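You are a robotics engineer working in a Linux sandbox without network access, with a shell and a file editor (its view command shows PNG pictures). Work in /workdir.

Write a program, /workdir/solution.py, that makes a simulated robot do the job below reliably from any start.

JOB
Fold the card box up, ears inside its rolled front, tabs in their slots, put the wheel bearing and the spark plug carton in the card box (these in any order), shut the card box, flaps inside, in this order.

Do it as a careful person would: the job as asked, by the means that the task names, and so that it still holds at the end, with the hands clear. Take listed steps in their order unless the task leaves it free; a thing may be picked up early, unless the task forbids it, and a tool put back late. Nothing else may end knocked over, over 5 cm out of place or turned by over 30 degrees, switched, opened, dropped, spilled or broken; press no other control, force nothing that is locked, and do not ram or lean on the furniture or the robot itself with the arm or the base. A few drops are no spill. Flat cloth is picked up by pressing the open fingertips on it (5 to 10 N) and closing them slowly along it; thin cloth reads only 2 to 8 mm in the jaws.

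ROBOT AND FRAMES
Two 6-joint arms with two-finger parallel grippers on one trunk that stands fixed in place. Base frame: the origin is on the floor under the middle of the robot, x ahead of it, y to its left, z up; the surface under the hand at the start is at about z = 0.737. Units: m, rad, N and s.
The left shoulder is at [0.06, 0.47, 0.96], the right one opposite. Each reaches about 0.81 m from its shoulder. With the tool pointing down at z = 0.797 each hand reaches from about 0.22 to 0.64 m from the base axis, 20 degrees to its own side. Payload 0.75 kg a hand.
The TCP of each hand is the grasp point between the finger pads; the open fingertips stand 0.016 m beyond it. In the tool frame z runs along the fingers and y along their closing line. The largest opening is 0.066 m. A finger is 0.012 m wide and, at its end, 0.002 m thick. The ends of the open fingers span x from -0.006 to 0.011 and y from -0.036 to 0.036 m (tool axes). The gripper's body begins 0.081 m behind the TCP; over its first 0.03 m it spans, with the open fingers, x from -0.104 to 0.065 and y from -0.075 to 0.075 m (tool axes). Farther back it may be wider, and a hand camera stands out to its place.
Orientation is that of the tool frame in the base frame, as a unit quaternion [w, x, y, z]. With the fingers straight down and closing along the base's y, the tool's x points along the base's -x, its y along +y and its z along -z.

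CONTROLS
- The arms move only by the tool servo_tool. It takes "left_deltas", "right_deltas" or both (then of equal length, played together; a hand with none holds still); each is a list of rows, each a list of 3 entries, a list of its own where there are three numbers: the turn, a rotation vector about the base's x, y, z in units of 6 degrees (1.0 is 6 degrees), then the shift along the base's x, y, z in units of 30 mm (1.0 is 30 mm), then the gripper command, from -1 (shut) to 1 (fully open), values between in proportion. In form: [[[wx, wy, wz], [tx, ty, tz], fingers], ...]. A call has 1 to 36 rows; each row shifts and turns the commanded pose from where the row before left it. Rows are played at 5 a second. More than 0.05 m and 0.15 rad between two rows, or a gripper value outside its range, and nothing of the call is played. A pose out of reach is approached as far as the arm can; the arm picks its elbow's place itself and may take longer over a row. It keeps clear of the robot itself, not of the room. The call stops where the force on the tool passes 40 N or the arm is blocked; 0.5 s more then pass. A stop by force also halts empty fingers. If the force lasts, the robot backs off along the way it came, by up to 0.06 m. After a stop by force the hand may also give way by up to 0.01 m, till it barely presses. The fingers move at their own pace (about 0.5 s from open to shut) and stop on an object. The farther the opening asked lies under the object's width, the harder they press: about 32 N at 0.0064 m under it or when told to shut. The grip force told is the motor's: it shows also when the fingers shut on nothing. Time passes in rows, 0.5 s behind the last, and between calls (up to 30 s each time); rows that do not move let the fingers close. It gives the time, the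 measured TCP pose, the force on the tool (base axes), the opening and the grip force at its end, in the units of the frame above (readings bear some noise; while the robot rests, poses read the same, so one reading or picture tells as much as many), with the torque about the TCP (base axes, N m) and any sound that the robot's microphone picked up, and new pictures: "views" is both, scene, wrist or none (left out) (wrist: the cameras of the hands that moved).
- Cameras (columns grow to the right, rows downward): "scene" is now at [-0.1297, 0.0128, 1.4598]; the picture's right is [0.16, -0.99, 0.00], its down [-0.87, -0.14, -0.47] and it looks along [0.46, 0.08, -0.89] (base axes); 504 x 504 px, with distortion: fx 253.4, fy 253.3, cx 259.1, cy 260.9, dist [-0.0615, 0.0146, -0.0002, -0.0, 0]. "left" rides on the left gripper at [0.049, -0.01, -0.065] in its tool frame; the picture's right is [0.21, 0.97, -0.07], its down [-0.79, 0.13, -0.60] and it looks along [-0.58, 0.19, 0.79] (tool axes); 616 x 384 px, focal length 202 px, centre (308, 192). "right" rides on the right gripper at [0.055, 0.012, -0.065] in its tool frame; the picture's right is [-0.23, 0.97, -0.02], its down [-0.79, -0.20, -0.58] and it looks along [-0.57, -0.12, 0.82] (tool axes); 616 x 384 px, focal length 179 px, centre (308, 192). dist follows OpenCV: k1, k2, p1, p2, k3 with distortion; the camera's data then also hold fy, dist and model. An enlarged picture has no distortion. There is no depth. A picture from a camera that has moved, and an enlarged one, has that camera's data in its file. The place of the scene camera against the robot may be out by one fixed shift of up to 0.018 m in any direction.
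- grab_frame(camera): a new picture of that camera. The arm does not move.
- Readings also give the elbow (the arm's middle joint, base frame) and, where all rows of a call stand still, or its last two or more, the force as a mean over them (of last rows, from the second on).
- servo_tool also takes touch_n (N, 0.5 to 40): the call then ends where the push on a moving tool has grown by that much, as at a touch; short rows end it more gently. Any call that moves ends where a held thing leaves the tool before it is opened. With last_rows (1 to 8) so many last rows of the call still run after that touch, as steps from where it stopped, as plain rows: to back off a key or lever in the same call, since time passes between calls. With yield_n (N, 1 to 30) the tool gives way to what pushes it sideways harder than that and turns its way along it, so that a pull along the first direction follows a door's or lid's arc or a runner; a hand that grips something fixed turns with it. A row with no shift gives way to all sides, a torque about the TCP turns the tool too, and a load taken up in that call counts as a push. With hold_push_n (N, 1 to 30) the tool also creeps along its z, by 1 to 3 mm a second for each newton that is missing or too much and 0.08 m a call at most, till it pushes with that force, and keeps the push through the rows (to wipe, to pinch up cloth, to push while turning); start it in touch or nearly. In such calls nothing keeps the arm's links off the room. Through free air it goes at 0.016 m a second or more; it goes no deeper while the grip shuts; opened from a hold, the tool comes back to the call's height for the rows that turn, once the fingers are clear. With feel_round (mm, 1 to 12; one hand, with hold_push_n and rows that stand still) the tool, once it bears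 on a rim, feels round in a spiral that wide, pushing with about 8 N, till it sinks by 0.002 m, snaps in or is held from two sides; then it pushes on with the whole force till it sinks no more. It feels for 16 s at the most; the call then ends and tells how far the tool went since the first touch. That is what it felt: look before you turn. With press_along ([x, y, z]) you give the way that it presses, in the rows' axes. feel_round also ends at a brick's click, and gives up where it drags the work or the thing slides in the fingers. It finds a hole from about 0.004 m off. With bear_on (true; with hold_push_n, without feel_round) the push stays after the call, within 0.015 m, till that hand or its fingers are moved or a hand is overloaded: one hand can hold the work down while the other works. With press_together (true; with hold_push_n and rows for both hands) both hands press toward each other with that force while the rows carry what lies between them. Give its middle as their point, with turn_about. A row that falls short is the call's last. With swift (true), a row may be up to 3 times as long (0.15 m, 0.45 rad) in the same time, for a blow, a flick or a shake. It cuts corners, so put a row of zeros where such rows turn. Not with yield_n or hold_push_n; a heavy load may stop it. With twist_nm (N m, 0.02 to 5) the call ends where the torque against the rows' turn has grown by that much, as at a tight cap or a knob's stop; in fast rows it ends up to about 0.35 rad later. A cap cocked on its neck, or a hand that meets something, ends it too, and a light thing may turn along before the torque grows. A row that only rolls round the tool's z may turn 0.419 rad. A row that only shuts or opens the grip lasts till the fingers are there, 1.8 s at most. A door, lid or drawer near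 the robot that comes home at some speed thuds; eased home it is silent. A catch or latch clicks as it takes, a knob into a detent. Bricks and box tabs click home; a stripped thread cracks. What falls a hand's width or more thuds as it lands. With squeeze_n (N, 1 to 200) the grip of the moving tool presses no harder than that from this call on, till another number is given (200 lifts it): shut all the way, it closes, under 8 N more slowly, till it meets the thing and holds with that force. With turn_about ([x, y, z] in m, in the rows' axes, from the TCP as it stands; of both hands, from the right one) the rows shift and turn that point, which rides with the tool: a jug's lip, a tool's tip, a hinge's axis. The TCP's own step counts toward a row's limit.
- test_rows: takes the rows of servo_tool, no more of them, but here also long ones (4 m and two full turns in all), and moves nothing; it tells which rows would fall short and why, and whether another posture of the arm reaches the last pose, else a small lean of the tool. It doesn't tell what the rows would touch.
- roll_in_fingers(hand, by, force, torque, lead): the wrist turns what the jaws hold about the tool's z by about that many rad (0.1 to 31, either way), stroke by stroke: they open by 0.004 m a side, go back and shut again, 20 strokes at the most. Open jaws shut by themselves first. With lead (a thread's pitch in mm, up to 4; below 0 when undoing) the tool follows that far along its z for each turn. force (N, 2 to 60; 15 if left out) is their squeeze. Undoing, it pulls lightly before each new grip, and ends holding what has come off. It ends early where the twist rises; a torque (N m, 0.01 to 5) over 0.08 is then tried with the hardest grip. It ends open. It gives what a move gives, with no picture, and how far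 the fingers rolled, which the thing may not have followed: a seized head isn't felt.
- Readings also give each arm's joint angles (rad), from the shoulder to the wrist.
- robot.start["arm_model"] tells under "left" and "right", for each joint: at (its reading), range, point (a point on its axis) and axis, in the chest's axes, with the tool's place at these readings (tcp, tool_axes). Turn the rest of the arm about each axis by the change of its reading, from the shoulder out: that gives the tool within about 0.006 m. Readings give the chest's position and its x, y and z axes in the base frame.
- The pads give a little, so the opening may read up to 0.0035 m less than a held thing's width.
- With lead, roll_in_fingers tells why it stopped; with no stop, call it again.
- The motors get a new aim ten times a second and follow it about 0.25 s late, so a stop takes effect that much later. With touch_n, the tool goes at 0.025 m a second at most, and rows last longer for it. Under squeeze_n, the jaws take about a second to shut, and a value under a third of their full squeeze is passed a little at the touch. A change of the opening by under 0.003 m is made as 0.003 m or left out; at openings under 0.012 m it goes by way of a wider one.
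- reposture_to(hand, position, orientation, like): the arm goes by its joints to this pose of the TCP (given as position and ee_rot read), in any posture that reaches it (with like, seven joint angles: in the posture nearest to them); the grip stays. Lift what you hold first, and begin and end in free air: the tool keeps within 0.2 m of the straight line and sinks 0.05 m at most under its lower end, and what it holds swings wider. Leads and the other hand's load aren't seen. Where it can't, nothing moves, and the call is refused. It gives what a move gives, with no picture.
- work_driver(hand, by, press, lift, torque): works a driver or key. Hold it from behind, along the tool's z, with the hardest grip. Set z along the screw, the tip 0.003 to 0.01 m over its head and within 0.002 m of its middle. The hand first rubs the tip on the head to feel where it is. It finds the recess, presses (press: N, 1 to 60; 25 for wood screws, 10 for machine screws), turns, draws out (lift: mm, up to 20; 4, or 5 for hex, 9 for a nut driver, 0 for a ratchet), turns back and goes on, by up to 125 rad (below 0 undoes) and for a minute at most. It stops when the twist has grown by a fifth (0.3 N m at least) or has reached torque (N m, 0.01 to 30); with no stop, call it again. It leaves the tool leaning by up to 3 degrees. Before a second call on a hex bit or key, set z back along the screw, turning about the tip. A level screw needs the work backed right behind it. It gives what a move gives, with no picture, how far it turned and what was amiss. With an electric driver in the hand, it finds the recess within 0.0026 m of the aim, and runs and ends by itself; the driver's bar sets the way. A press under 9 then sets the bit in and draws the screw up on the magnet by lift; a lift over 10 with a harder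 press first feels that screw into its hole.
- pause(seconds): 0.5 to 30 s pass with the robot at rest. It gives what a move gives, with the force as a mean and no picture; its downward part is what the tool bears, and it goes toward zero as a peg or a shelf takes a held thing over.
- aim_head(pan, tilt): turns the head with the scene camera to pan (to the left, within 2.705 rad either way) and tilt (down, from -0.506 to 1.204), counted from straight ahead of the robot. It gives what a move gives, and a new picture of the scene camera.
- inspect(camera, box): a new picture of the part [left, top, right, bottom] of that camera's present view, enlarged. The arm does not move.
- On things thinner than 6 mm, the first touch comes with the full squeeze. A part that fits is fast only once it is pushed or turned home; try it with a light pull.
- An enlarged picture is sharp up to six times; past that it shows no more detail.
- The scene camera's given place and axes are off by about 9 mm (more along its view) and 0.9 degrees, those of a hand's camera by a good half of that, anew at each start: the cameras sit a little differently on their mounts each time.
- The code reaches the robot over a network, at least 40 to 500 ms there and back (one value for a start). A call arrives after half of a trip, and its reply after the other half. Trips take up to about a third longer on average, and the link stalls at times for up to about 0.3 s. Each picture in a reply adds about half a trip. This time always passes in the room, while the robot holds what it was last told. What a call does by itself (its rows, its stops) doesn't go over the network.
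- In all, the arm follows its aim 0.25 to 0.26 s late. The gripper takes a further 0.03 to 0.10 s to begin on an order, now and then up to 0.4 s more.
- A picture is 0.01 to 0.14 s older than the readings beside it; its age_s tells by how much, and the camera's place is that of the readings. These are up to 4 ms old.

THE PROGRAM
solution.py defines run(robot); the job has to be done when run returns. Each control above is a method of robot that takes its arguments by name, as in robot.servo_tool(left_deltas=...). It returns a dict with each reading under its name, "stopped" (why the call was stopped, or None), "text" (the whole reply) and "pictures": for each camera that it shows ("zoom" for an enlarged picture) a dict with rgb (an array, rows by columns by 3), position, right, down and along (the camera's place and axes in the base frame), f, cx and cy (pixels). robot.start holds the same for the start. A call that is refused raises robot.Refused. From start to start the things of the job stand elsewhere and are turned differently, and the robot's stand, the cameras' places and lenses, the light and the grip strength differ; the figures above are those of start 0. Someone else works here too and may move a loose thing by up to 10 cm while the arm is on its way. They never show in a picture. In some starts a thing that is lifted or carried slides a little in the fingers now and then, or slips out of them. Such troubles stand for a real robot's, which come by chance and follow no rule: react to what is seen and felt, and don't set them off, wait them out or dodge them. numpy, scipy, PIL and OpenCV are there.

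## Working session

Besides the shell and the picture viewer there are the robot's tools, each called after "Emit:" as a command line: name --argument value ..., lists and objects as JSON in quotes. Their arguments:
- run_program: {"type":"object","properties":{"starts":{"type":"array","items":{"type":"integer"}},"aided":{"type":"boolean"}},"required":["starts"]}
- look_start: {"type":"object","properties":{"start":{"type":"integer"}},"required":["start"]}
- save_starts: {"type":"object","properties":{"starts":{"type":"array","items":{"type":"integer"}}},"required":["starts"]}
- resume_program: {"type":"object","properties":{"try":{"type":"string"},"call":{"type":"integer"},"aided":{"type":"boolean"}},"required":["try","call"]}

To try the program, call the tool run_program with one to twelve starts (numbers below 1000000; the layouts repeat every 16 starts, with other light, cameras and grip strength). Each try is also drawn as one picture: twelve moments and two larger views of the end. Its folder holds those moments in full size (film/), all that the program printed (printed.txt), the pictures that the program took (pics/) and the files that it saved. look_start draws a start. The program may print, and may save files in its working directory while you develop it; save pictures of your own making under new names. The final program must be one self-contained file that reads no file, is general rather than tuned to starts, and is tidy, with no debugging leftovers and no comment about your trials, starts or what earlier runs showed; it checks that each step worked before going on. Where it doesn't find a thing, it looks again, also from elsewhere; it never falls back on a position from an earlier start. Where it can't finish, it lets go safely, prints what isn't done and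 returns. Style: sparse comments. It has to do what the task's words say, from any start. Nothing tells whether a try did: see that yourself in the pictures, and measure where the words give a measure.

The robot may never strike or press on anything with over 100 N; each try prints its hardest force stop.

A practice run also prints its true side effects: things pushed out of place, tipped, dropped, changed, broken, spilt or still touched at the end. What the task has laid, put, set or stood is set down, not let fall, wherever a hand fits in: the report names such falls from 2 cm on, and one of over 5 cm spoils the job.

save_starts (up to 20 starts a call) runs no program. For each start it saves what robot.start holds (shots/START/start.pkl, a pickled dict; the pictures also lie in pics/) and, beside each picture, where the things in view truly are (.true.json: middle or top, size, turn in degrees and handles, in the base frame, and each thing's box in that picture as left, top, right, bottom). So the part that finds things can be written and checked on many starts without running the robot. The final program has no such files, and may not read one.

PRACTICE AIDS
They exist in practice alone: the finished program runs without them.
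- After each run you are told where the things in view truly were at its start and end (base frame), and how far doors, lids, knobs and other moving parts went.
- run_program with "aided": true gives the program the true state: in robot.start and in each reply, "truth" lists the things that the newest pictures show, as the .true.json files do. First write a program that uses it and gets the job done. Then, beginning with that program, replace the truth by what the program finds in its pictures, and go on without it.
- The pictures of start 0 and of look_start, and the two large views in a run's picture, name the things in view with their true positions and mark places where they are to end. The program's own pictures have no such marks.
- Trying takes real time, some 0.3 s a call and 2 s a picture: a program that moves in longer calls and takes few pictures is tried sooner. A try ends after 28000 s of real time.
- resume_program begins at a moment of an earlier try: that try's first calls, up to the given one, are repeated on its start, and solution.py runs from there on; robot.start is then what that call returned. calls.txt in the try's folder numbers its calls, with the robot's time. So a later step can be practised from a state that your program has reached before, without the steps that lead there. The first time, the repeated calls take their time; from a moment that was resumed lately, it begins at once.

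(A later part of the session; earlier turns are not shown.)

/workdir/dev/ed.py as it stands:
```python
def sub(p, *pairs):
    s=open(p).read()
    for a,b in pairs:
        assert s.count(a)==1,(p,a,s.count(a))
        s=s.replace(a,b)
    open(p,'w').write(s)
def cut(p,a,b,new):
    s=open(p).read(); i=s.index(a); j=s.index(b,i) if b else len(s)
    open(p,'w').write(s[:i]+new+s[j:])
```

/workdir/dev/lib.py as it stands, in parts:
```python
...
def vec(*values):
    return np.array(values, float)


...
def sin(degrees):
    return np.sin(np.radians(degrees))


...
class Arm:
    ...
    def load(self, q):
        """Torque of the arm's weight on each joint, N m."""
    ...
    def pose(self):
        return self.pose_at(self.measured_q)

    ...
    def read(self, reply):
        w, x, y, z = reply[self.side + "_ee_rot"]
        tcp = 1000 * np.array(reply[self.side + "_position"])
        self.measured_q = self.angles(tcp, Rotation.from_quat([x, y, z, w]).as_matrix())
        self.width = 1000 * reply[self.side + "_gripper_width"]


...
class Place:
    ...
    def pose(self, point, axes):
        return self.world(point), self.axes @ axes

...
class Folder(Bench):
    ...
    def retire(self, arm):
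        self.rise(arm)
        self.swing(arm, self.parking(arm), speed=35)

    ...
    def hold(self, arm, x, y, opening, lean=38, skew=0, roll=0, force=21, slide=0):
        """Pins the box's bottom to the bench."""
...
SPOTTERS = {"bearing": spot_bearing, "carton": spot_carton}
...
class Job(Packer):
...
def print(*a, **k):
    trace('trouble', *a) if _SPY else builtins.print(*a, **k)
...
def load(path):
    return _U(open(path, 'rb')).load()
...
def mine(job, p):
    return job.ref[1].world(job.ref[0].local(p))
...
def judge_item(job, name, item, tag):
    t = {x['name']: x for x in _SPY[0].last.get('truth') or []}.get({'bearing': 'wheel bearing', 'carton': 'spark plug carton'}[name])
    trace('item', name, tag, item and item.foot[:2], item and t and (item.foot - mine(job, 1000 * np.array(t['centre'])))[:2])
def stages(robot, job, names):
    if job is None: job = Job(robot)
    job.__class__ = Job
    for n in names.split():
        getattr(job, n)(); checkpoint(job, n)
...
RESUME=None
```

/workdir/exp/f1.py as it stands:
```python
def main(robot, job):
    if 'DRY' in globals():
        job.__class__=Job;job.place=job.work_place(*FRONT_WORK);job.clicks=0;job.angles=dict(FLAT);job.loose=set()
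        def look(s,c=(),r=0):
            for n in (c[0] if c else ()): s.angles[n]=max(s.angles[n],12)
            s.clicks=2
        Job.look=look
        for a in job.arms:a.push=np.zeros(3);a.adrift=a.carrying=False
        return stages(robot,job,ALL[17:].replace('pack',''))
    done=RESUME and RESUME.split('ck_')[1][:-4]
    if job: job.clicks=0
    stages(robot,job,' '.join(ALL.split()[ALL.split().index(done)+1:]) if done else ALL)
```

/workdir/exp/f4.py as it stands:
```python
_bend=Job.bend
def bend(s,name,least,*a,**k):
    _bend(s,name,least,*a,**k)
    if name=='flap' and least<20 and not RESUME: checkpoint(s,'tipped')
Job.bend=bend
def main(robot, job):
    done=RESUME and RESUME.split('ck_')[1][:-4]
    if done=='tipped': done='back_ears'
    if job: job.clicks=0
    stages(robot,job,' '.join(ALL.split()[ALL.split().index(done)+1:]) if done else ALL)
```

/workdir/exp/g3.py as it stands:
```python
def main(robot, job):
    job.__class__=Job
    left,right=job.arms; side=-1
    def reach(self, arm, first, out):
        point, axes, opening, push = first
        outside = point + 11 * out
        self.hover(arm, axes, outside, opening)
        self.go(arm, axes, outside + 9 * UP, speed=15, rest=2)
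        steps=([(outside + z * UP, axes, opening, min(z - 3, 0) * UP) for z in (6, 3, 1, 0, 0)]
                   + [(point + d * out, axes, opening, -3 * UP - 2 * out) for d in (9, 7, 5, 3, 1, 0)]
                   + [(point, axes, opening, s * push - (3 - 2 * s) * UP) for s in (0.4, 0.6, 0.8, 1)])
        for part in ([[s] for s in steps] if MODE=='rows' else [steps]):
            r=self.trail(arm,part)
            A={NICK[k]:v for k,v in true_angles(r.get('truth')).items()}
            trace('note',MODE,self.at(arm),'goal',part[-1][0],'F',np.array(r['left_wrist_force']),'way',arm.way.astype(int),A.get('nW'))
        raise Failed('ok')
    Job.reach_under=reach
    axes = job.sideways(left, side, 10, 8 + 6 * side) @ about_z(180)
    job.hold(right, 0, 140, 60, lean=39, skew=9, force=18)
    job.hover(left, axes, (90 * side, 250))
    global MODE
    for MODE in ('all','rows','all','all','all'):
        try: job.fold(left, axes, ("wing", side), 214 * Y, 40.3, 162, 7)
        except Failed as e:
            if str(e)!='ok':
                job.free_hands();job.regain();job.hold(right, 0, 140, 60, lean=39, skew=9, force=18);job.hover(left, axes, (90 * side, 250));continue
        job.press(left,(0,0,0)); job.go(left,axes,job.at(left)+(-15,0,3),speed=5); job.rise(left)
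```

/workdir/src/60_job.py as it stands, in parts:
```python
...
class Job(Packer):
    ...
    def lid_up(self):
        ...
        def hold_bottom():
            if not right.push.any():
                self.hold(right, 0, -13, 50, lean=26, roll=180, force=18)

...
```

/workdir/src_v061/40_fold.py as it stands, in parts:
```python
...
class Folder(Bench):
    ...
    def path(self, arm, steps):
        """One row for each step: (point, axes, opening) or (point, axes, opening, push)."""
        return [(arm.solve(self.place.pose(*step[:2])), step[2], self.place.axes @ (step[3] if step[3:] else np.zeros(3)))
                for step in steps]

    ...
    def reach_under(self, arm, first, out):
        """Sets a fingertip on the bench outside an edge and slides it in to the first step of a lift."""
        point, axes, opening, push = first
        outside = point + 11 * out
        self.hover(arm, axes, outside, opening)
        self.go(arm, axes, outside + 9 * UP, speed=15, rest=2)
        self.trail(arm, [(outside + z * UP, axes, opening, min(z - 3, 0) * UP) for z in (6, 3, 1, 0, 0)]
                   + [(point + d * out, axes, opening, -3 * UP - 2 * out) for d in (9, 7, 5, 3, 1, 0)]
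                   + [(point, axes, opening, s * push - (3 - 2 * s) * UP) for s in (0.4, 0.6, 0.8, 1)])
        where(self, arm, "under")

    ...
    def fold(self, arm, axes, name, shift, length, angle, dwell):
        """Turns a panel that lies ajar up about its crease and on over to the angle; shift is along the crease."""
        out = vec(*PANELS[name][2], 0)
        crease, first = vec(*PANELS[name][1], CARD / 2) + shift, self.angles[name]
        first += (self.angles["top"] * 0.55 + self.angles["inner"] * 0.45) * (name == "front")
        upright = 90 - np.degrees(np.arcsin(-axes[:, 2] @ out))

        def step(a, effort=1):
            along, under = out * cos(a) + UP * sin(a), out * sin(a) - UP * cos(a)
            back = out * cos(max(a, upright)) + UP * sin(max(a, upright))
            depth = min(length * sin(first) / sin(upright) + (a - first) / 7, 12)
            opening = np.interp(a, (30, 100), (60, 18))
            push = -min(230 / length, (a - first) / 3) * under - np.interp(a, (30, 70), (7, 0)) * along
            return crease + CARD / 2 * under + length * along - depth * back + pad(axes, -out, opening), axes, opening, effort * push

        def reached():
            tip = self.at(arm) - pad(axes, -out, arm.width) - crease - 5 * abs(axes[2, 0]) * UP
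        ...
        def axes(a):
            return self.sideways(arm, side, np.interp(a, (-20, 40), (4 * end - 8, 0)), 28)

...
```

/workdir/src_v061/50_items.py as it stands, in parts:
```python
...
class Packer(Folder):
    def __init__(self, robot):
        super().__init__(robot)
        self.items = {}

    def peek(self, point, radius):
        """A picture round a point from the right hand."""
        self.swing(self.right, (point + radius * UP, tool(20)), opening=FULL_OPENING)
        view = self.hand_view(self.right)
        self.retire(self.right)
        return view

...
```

```bash
cd /workdir && grep -E "note|TEXT|EXC" runs/063*/trace.txt | sed -E 's/[][]//g; s/ +/ /g' | cut -c1-150
```

```text
398 TEXT 'stopped in row 14 (left hand): the force on the tool passed its limit at 40 N (the readings are from after the stop); the commanded pose is 
417 note rows -95.7 213.4 11.6 goal -95.9 214.2 11.3 F 1.2 -2.4 4.9 way 1 1 1 -1 -1 1 14.50
418 note rows -95.9 213.1 8.2 goal -95.9 214.2 8.3 F 1.8 -2.7 4.7 way 1 1 1 -1 -1 1 14.50
419 note rows -96.4 213.7 6. goal -95.9 214.2 6.3 F 0.8 -3.2 11.5 way 1 1 1 -1 -1 1 14.50
420 note rows -96.2 213.7 6. goal -95.9 214.2 5.3 F -3.4 3.1 12.3 way 1 1 1 -1 -1 1 14.50
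421 note rows -96.2 213.7 6. goal -95.9 214.2 5.3 F -2.4 2. 13.4 way 1 1 1 -1 -1 1 14.50
422 note rows -95.9 213.4 5.8 goal -93.9 214.2 5.3 F -11.4 7. 13.9 way -1 1 -1 1 1 -1 14.50
423 note rows -95.5 213.6 5.9 goal -91.9 214.2 5.3 F -12.8 7.4 12.7 way -1 1 -1 1 1 -1 14.50
424 note rows -95.3 213.4 5.8 goal -89.9 214.2 5.3 F -18.2 10. 15.7 way -1 1 -1 1 1 -1 14.50
425 note rows -95. 213.3 5.8 goal -87.9 214.2 5.3 F -21.2 11.4 17.8 way -1 1 -1 1 1 -1 14.50
426 note rows -95. 213.2 6. goal -85.9 214.2 5.3 F -21.6 11.9 18.6 way -1 1 -1 1 1 -1 14.50
427 note rows -94.8 213.1 6. goal -84.9 214.2 5.3 F -23.5 11.9 18.4 way -1 1 -1 1 1 -1 14.50
428 note rows -92.8 212.8 5.7 goal -84.9 214.2 5.3 F -21.3 10.6 18.6 way -1 1 -1 1 1 -1 14.50
429 note rows -90.8 212.5 5.7 goal -84.9 214.2 5.3 F -19. 7.8 22.2 way -1 1 -1 1 -1 -1 14.50
430 note rows -89.9 212.4 6. goal -84.9 214.2 5.3 F -21.3 8.7 20.8 way -1 1 -1 -1 -1 -1 14.50
431 note rows -85.1 211.6 6.2 goal -84.9 214.2 5.3 F -15.2 7.1 16.4 way -1 1 -1 -1 -1 -1 14.50
437 TEXT 'stopped in row 15 (left hand): the force on the tool passed its limit at 40 N (the readings are from after the stop); the commanded pose is 
456 TEXT 'stopped in row 14 (left hand): the force on the tool passed its limit at 40 N (the readings are from after the stop); the commanded pose is 
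475 note all -88.4 212.4 6.1 goal -85. 214.2 5.3 F -18.2 7.5 17.7 way -1 1 -1 -1 -1 -1 14.40
```

```bash
cd /workdir && python3 - <<'E'
import sys; sys.path.insert(0,'dev')
from ed import *
sub('src/40_fold.py',
("""        upright = 90 - np.degrees(np.arcsin(-axes[:, 2] @ out))
""","""        upright = 90 - np.degrees(np.arcsin(-axes[:, 2] @ out))
        # A fingertip may jam on the bench, so it stays a little above it where the edge is high enough.
        below = np.clip(7, length * sin(first) - 3, length * sin(first))
"""),
("depth = min(length * sin(first) / sin(upright) + (a - first) / 7, 12)","depth = min(below / sin(upright) + (a - first) / 7, 12)"),
("Sets a fingertip on the bench outside an edge and slides it in","Lowers a fingertip outside an edge and slides it in"))
s=open('exp/g3.py').read().replace("('all','rows','all','all','all')","('all',)*4").replace("    Job.reach_under=reach","    Job.reach_under=reach")
s+="""    del Job.reach_under
    stages(robot,job,'lid_flaps lid_up')
"""
open('exp/g3.py','w').write(s)
E
python3 dev/build.py exp/g3.py 62:29 tipped
```

```text
resume 062_start29 388
```

Emit:
resume_program --try "062_start29" --call 388 --aided true

```text
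start 29: the program ran to its end; ended at 1053 s after 94 calls; force stops 0; side effects: none; picture: runs/064_start29/film.png
truly, at the start (base frame, m): card box middle [0.423, 0.108, 0.75], turned -12.0 degrees; wheel bearing middle [0.319, -0.118, 0.757], turned -96.0 degrees; card box inside top [0.423, 0.11, 0.752], turned -12.0 degrees; spark plug carton middle [0.545, -0.145, 0.761], turned 113.0 degrees; card box left side middle [0.319, 0.129, 0.75], turned to -0.0 degrees (shut 90.0, open 0.0); card box inner wall middle [0.392, -0.039, 0.75], turned to 0.0 degrees (shut 90.0, open 0.0); card box left back ear middle [0.339, 0.223, 0.75], turned to 0.0 degrees (shut 90.0, open 0.0); card box left front ear middle [0.3, 0.034, 0.75], turned to -0.0 degrees (shut 90.0, open 0.0); card box wall top middle [0.398, -0.013, 0.75], turned to -0.0 degrees (shut 90.0, open 0.0); card box back wall middle [0.442, 0.202, 0.75], turned to -0.0 degrees (shut 90.0, open 0.0); card box front wall middle [0.403, 0.014, 0.75], turned to -0.0 degrees (shut 90.0, open 0.0); card box right front ear middle [0.506, -0.009, 0.75], turned to -0.0 degrees (shut 90.0, open 0.0); blue fuse middle [0.476, -0.422, 0.774], turned -71.0 degrees; card box left lid wing middle [0.368, 0.313, 0.75], turned to 0.0 degrees (shut 90.0, open 0.0); green fuse middle [0.528, -0.404, 0.774], turned -71.0 degrees; card box right side middle [0.526, 0.086, 0.75], turned to -0.0 degrees (shut 90.0, open 0.0)
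truly, at the end (base frame, m): card box middle [0.379, -0.026, 0.75], turned -1.0 degrees; wheel bearing middle [0.473, -0.152, 0.757], turned -96.0 degrees; card box inside top [0.379, -0.024, 0.752], turned -1.0 degrees; spark plug carton middle [0.545, -0.145, 0.761], turned 113.0 degrees; card box lid flap middle [0.383, 0.136, 0.918], turned to 56.6 degrees (shut 90.0, open 0.0); card box lid middle [0.382, 0.112, 0.843], turned to 14.9 degrees (shut 90.0, open 0.0); card box wall top middle [0.378, -0.095, 0.799], turned to 86.3 degrees (shut 90.0, open 0.0); card box left lid wing middle [0.307, 0.1, 0.854], turned to 96.1 degrees (shut 90.0, open 0.0); card box right lid wing middle [0.457, 0.096, 0.854], turned to 96.0 degrees (shut 90.0, open 0.0); card box front wall middle [0.378, -0.098, 0.775], turned to 89.4 degrees (shut 90.0, open 0.0); card box inner wall middle [0.378, -0.091, 0.775], turned to 92.8 degrees (shut 90.0, open 0.0); card box back wall middle [0.381, 0.062, 0.768], turned to 45.4 degrees (shut 90.0, open 0.0); card box left back ear middle [0.326, 0.043, 0.774], turned to 90.9 degrees (shut 90.0, open 0.0); card box right back ear middle [0.436, 0.039, 0.775], turned to 94.5 degrees (shut 90.0, open 0.0); card box right side middle [0.461, -0.028, 0.775], turned to 89.0 degrees (shut 90.0, open 0.0); card box left side middle [0.298, -0.024, 0.775], turned to 90.2 degrees (shut 90.0, open 0.0)
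truly, parts that move: card box left side turns from 90 (shut) to 0 (open) degrees: -0 at the start, -0 to 90.2 on the way, 90.2 at the end; card box inner wall turns from 90 (shut) to 0 (open) degrees: 0 at the start, 0 to 98.2 on the way, 92.8 at the end; card box left back ear turns from 90 (shut) to 0 (open) degrees: 0 at the start, 0 to 91 on the way, 90.9 at the end; card box left front ear turns from 90 (shut) to 0 (open) degrees: -0 at the start, -0 to -0 on the way, -0 at the end; card box wall top turns from 90 (shut) to 0 (open) degrees: -0 at the start, -0 to 86.3 on the way, 86.3 at the end; card box back wall turns from 90 (shut) to 0 (open) degrees: -0 at the start, -1.2 to 90.6 on the way, 45.4 at the end; card box front wall turns from 90 (shut) to 0 (open) degrees: -0 at the start, -0 to 89.5 on the way, 89.4 at the end; card box right front ear turns from 90 (shut) to 0 (open) degrees: -0 at the start, -0 to -0 on the way, -0 at the end
```

```bash
cd /workdir && ./t 64 | sed -E 's/ +/ /g' | cut -c1-130
```

```text
== 064_start29 04_22:41
390 look 383 -18 750 -1 0 nS=90 fS=89 nBE=91 fBE=94 FW=90 WT=81 IW=98 nW=14 fW=15 FL=14
398 note all -83.8 213.8 6.4 goal -85.7 214.2 7.9 F -10.2 5.8 6.3 way -1 1 -1 -1 -1 -1 14.50
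404 note all -84. 213.2 7. goal -85.7 214.2 7.9 F -9.3 7.2 5.6 way -1 1 -1 -1 -1 -1 14.60
410 note all -84. 213.8 6.8 goal -85.7 214.2 7.9 F -9.5 6.4 4.8 way -1 1 -1 -1 -1 -1 14.60
416 note all -84.1 214.4 6.9 goal -85.7 214.2 7.9 F -7.5 5.1 4.6 way -1 1 -1 -1 -1 -1 14.30
426 over 163.3 383 -20 750 -2 0 nW=162
430 look nW=96
430 bent nW 94
436 over 162.2 382 -19 750 -1 0 fW=162
440 look fW=96
440 bent fW 94
446 over 102.8 382 -20 750 -1 0 FL=102
452 look FL=57
452 bent FL 53
455 CHECKPOINT lid_flaps
456 look 382 -21 750 -1 0
462 look 381 -22 753 -1 2
462 SEEN 0.60 1. -2. -0.6 FL-11
466 lifted 380 -23 752 -1 1 WT=84 IW=95 BW=34 LID=12
469 lifted 380 -24 751 -1 1 BW=12 LID=0
470 bent BW 10
474 up 380 -25 751 -1 0 WT=86 IW=93 BW=82 LID=11
475 over BW=91 LID=32
482 look 379 -26 750 -1 0 BW=45 LID=15
482 bent BW 46
482 CHECKPOINT lid_up
482 end
```

```bash
cd /workdir && python3 - <<'E'
import sys; sys.path.insert(0,'dev')
from ed import *
sub('src/60_job.py',("self.hold(right, 0, -13, 50, lean=26, roll=180, force=18)","self.hold(right, 0, 1, 50, lean=29, roll=180, force=18)"))
E
python3 dev/build.py exp/f1.py 47:0 position && python3 dev/dry.py | tail -3 | cut -c1-200; python3 dev/build.py exp/f4.py 62:29 tipped
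```

```text
resume 047_start0 92
![298] fold_ear<fold<back_ears rows 6 gap (11, 17, 14) plate 73 table 59 xmax 465 l sh<37 el>96 wr 28..29 roll -70..-70 dq 1
![299] fold_ear<fold<back_ears rows 6 gap (15, 17, 14) plate 90 table 65 xmax 465 l sh<36 el>96 wr 30..33 roll -69..-64 dq 0
dry done, 880 s
resume 062_start29 388
```

Emit:
resume_program --try "062_start29" --call 388 --aided true

```text
start 29: the program ran to its end; ended at 1131 s after 123 calls; force stops 0; side effects: none; picture: runs/065_start29/film.png
truly, at the start (base frame, m): card box middle [0.423, 0.108, 0.75], turned -12.0 degrees; wheel bearing middle [0.319, -0.118, 0.757], turned -96.0 degrees; card box inside top [0.423, 0.11, 0.752], turned -12.0 degrees; spark plug carton middle [0.545, -0.145, 0.761], turned 113.0 degrees; card box left side middle [0.319, 0.129, 0.75], turned to -0.0 degrees (shut 90.0, open 0.0); card box inner wall middle [0.392, -0.039, 0.75], turned to 0.0 degrees (shut 90.0, open 0.0); card box left back ear middle [0.339, 0.223, 0.75], turned to 0.0 degrees (shut 90.0, open 0.0); card box left front ear middle [0.3, 0.034, 0.75], turned to -0.0 degrees (shut 90.0, open 0.0); card box wall top middle [0.398, -0.013, 0.75], turned to -0.0 degrees (shut 90.0, open 0.0); card box back wall middle [0.442, 0.202, 0.75], turned to -0.0 degrees (shut 90.0, open 0.0); card box front wall middle [0.403, 0.014, 0.75], turned to -0.0 degrees (shut 90.0, open 0.0); card box right front ear middle [0.506, -0.009, 0.75], turned to -0.0 degrees (shut 90.0, open 0.0); blue fuse middle [0.476, -0.422, 0.774], turned -71.0 degrees; card box left lid wing middle [0.368, 0.313, 0.75], turned to 0.0 degrees (shut 90.0, open 0.0); green fuse middle [0.528, -0.404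, 0.774], turned -71.0 degrees; card box right side middle [0.526, 0.086, 0.75], turned to -0.0 degrees (shut 90.0, open 0.0)
truly, at the end (base frame, m): card box middle [0.382, -0.025, 0.75], turned 0.0 degrees; card box inside top [0.382, -0.023, 0.752], turned 0.0 degrees; spark plug carton middle [0.424, -0.022, 0.764], turned 90.0 degrees; card box wall top middle [0.383, -0.093, 0.799], turned to 80.9 degrees (shut 90.0, open 0.0); card box front wall middle [0.383, -0.097, 0.775], turned to 89.5 degrees (shut 90.0, open 0.0); card box inner wall middle [0.383, -0.09, 0.776], turned to 98.2 degrees (shut 90.0, open 0.0); card box lid flap middle [0.383, -0.085, 0.777], turned to 86.4 degrees (shut 90.0, open 0.0); card box lid middle [0.382, -0.018, 0.797], turned to 93.3 degrees (shut 90.0, open 0.0); card box right lid wing middle [0.457, -0.02, 0.779], turned to 95.4 degrees (shut 90.0, open 0.0); card box right side middle [0.464, -0.024, 0.775], turned to 89.3 degrees (shut 90.0, open 0.0); card box left lid wing middle [0.307, -0.021, 0.779], turned to 96.1 degrees (shut 90.0, open 0.0); card box left side middle [0.301, -0.026, 0.775], turned to 90.2 degrees (shut 90.0, open 0.0); card box back wall middle [0.382, 0.048, 0.775], turned to 87.5 degrees (shut 90.0, open 0.0); card box right back ear middle [0.436, 0.044, 0.775], turned to 89.8 degrees (shut 90.0, open 0.0); card box left back ear middle [0.327, 0.043, 0.774], turned to 89.4 degrees (shut 90.0, open 0.0); blue fuse middle [0.476, -0.422, 0.774], turned -71.0 degrees
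truly, parts that move: card box left side turns from 90 (shut) to 0 (open) degrees: -0 at the start, -0 to 90.2 on the way, 90.2 at the end; card box inner wall turns from 90 (shut) to 0 (open) degrees: 0 at the start, 0 to 98.2 on the way, 98.2 at the end; card box left back ear turns from 90 (shut) to 0 (open) degrees: 0 at the start, 0 to 92.6 on the way, 89.4 at the end; card box left front ear turns from 90 (shut) to 0 (open) degrees: -0 at the start, -0 to 89.6 on the way, 89.6 at the end; card box wall top turns from 90 (shut) to 0 (open) degrees: -0 at the start, -0 to 80.9 on the way, 80.9 at the end; card box back wall turns from 90 (shut) to 0 (open) degrees: -0 at the start, -0.2 to 90.7 on the way, 87.5 at the end; card box front wall turns from 90 (shut) to 0 (open) degrees: -0 at the start, -0 to 89.5 on the way, 89.5 at the end; card box right front ear turns from 90 (shut) to 0 (open) degrees: -0 at the start, -0 to -0 on the way, -0 at the end
```

```bash
cd /workdir && ./t 65 | sed -E 's/ +/ /g' | cut -c1-130 | sed -n '10,60p'
```

```text
421 over 105.3 FL=104
427 look FL=58
427 SEEN 0.75 -0.2 -0.6 0.5 FL-5
427 bent FL 53
430 CHECKPOINT lid_flaps
431 look 381 -21 750 -1 0
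437 look 382 -20 750 -1 0
441 lifted 381 -20 750 -1 0 BW=36 LID=12 FL=56
444 lifted BW=12 LID=0 FL=58
445 bent BW 12
449 up BW=82 LID=11
450 over BW=91 LID=33
457 look 379 -22 750 -1 0 BW=45 LID=15
457 SEEN 0.62 3.1 -0.2 0.7 BW-5
457 bent BW 41
457 CHECKPOINT lid_up
460 item bearing scene 477.7 -148.4 0.4 0.8
461 item carton scene 552.2 -142.2 3. 0.1
462 item bearing scene 477.7 -148.4 0.4 0.8
462 grasp 60 60 8 0 0.03
462 grasp 60 60 8 0 0.03
464 item bearing hand 478.7 -149.4 1.4 -0.2
467 gripped bearing 51.20 54.00
473 SEEN 0.60 2.7 -0.4 0.9
474 item bearing scene 363.7 -19.7 -0.6 -0.6
475 item carton scene 552.2 -142.2 3. 0.1
475 grasp 113.05 89.79 16 0 1.40
475 grasp 113.05 89.79 16 0 1.40
477 item carton hand 550. -139.6 0.7 2.6
480 gripped carton 24.60 24.08
486 look 382 -24 750 0 0
487 item carton scene 431.3 -17.8 3. 0.3
488 item bearing scene 365.7 -20.7 -0.6 -0.6
488 CHECKPOINT pack
492 look 382 -23 750 0 0
495 look nBE=93 BW=91 LID=62
498 flap in 382 -26 750 0 0 fBE=92 BW=85 LID=71 FL=98
498 note lag -0.13 -0.73
499 flap down 382 -25 750 0 0 nBE=89 fBE=89 LID=83 FL=92
502 pressed BW=88 LID=93 FL=87
504 note tucked 105 94 87
511 bent LID 92
511 CHECKPOINT shut
511 end
```

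```bash
cd /workdir && cat > dev/d12.py <<'E'
import sys,glob; sys.path.insert(0,'/workdir/dev')
from lib import *
r,s=sys.argv[1].split(':');d='/workdir/runs/%03d_start%s'%(int(r),s)
job=load(d+'/ck_position.pkl')[1]
for n,name,kw,rep in pickle.load(open(d+'/log.pkl','rb')):
    if int(sys.argv[2])<=n<=int(sys.argv[3]) and name=='servo_tool':
        T={x['name']:x for x in rep.get('truth') or []}
        a=job.right;a.read(rep)
        print(n,len(kw.get('right_deltas',[])),(a.pose[0]-(0,0,job.place.origin[2])).round(),'w%.0f'%a.width,[(k[:5],(mine(job,1000*np.array(T[k]['centre']))-(0,0,job.place.origin[2])).round().tolist(),T[k]['yaw'],T[k]['tilt']) for k in T if sys.argv[4] in k],'thud' in rep['text'])
E
python3 dev/d12.py 62:30 532 548 carton; python3 dev/d12.py 62:26 41 44 carton; python3 dev/d12.py 56:24 513 516 bearing
```

```text
532 5 [ 432. -213.   57.] w66 [('spark', [358.0, -230.0, 12.0], 16.0, 0)] False
533 4 [ 432. -212.   34.] w43 [('spark', [358.0, -230.0, 12.0], 16.0, 0)] False
534 7 [ 432. -212.    7.] w43 [('spark', [358.0, -230.0, 12.0], 16.0, 0)] False
535 3 [ 431. -212.    6.] w0 [('spark', [358.0, -230.0, 12.0], 16.0, 0)] False
536 3 [ 431. -212.    6.] w37 [('spark', [358.0, -230.0, 12.0], 16.0, 0)] False
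537 5 [ 432. -211.   88.] w37 [('spark', [358.0, -230.0, 12.0], 16.0, 0)] False
538 8 [ 332. -339.  264.] w37 [('spark', [358.0, -230.0, 12.0], 16.0, 0)] False
541 8 [ 360. -232.   88.] w66 [('spark', [358.0, -230.0, 12.0], 16.0, 0)] False
542 5 [ 360. -233.   57.] w66 [('spark', [358.0, -230.0, 12.0], 16.0, 0)] False
543 4 [ 359. -232.   34.] w43 [('spark', [358.0, -230.0, 12.0], 16.0, 0)] False
544 7 [ 359. -232.    7.] w43 [('spark', [358.0, -230.0, 12.0], 16.0, 0)] False
545 3 [ 359. -232.    6.] w23 [('spark', [360.0, -232.0, 12.0], 16.0, 0)] False
546 29 [ 380. -166.   82.] w0 [('spark', [382.0, -167.0, 12.0], 39.0, 0)] False
547 3 [ 381. -166.   83.] w37 [('spark', [382.0, -167.0, 12.0], 39.0, 0)] False
548 1 [ 384. -163.   94.] w37 [('spark', [382.0, -167.0, 12.0], 39.0, 0)] False
41 3 [ 489. -106.    2.] w25 [('spark', [489.0, -105.0, 12.0], -8.0, 0)] False
42 14 [ 487. -140.   24.] w0 [('spark', [486.0, -129.0, 12.0], -1.0, 0)] False
43 3 [ 492. -136.   37.] w38 [('spark', [486.0, -129.0, 12.0], -1.0, 0)] False
44 4 [ 492. -135.   99.] w38 [('spark', [486.0, -129.0, 12.0], -1.0, 0)] False
513 3 [ 460. -161.    5.] w47 [('wheel', [459.0, -160.0, 10.0], -93.0, 0)] False
514 26 [ 446. -142.   76.] w2 [('wheel', [459.0, -137.0, 10.0], -94.0, 0)] False
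515 3 [ 446. -141.   76.] w62 [('wheel', [459.0, -137.0, 10.0], -94.0, 0)] False
516 1 [ 451. -139.   97.] w62 [('wheel', [459.0, -137.0, 10.0], -94.0, 0)] False
```

```bash
cd /workdir && grep -c "item .* hand" runs/05[56]*/trace.txt runs/062*/trace.txt | xargs | sed 's#runs/##g; s#/trace.txt##g'; grep "hand None" runs/05[5-9]*/trace.txt runs/06*/trace.txt; grep -n "def pick" -A22 src/50_items.py
```

```text
055_start10:5 055_start12:3 055_start13:3 055_start14:4 055_start2:3 055_start6:4 056_start16:4 056_start17:3 056_start24:4 056_start25:4 056_start27:4 056_start31:3 062_start19:2 062_start23:4 062_start26:5 062_start28:3 062_start29:3 062_start30:6
70:    def pick(self, name, axes):
71-        arm, item = self.right, self.items[name]
72-        self.rise(arm, 110)
73-        self.swing(arm, (item.foot + 85 * UP, axes), opening=FULL_OPENING)
74-        reply = self.move(arm, (item.foot + 55 * UP, axes), speed=12, rest=2, views="wrist")
75-        view = self.hand_view(arm, reply)
76-        keep("item_" + name, view, self.place, item)
77-        close = SPOTTERS[name](view, item.foot, 110) or item
78-        judge_item(self, name, close, "hand")
79-        if np.linalg.norm(close.foot - item.foot) > 12 or abs(sin(close.heading - item.heading)) > 0.2:
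80-            raise Failed(f"the {name} has moved")
81-        opening = min(item.width + 20, FULL_OPENING)
82-        self.move(arm, (close.foot + 32 * UP, axes), speed=8, opening=opening, rest=1)
83-        self.move(arm, (close.foot + (5 + abs(axes[2, 1]) * opening / 2) * UP, axes), speed=6, rest=2)
84-        self.grip(arm, 0, squeeze_n=SQUEEZE[name])
85-        trace("gripped", name, arm.width, item.width)
86-        if abs(arm.width - item.width) > 8:
87-            raise Failed(f"the {name} is not in the jaws")
88-        arm.carrying = True
89-        return arm.pose[0][2] - close.foot[2]
90-
91-    def rake(self, item):
92-        """Draws a thing that lies too far off to be gripped nearer, by its far top edge."""
```

```bash
cd /workdir && cat > dev/d13.py <<'E'
import sys,glob; sys.path.insert(0,'/workdir/dev')
from lib import *
ims=[];n=0
for f in sorted(glob.glob('/workdir/runs/05[4-9]*/k*_item_*.pkl')+glob.glob('/workdir/runs/06*/k*_item_*.pkl')):
    (view,place,item),t=load(f);name=f.split('item_')[1][:-4]
    if view.rgb.shape[1]!=616: continue
    n+=1
    c=SPOTTERS[name](view,item.foot,110)
    T={x['name']:x for x in t or []}.get({'bearing': 'wheel bearing', 'carton': 'spark plug carton'}[name])
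    d=T and np.linalg.norm(1000*np.array(T['centre'][:2])-item.foot[:2])
    if c is None or d is None or d>15:
        print(f[14:],c and (c.foot-item.foot)[:2],'true off',d and round(d))
        if c is None: ims.append(cv2.resize(view.rgb,None,fx=.5,fy=.5))
print(n)
while len(ims)%4: ims.append(0*ims[0])
cv2.imwrite('/workdir/v/a.png',np.vstack([np.hstack(ims[i:i+4]) for i in range(0,len(ims),4)])[...,::-1])
E
python3 dev/d13.py
```

```text
055_start10/k484_item_bearing.pkl [ 74. -27.] true off 78
056_start16/k038_item_carton.pkl [ 51.1 -27. ] true off 56
056_start31/k488_item_carton.pkl [69.2  7.2] true off 85
059_start31/k488_item_carton.pkl [65.4  7. ] true off 84
062_start30/k532_item_carton.pkl None true off 76
75
```

View /workdir/v/a.png

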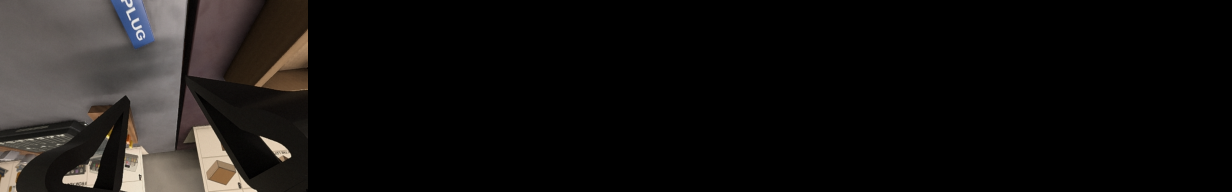

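```bash
cd /workdir && python3 - <<'E'
import sys; sys.path.insert(0,'dev')
from ed import *
sub('src/50_items.py',
("""        close = SPOTTERS[name](view, item.foot, 110) or item
""","""        # What the hand's camera cannot make out is gripped only once the head has seen it there again.
        seen_again, self.sought = np.linalg.norm(item.foot - self.sought) < 10, item.foot
        close = SPOTTERS[name](view, item.foot, 110) or (item if seen_again else None)
"""),
("if np.linalg.norm(close.foot - item.foot) > 12 or","if not close or np.linalg.norm(close.foot - item.foot) > 12 or"),
("        self.items = {}\n","        self.items, self.sought = {}, np.zeros(3)\n"))
s=open('exp/f4.py').read()+'''
_pack=Job.pack
def pack(s):
    if not RESUME and s.robot.n%2:
        s.retire(s.right)
        for y in (-20,-200):
            for x in (320,480):
                m=vec(x,y,s.place.origin[2]);v=s.peek(m,200)
                for n in SPOTTERS: judge_item(s,n,SPOTTERS[n](v,m,200),'peek')
    _pack(s)
Job.pack=pack
'''
open('exp/f5.py','w').write(s)
E
python3 dev/build.py exp/f5.py
```

```text
(no output)
```

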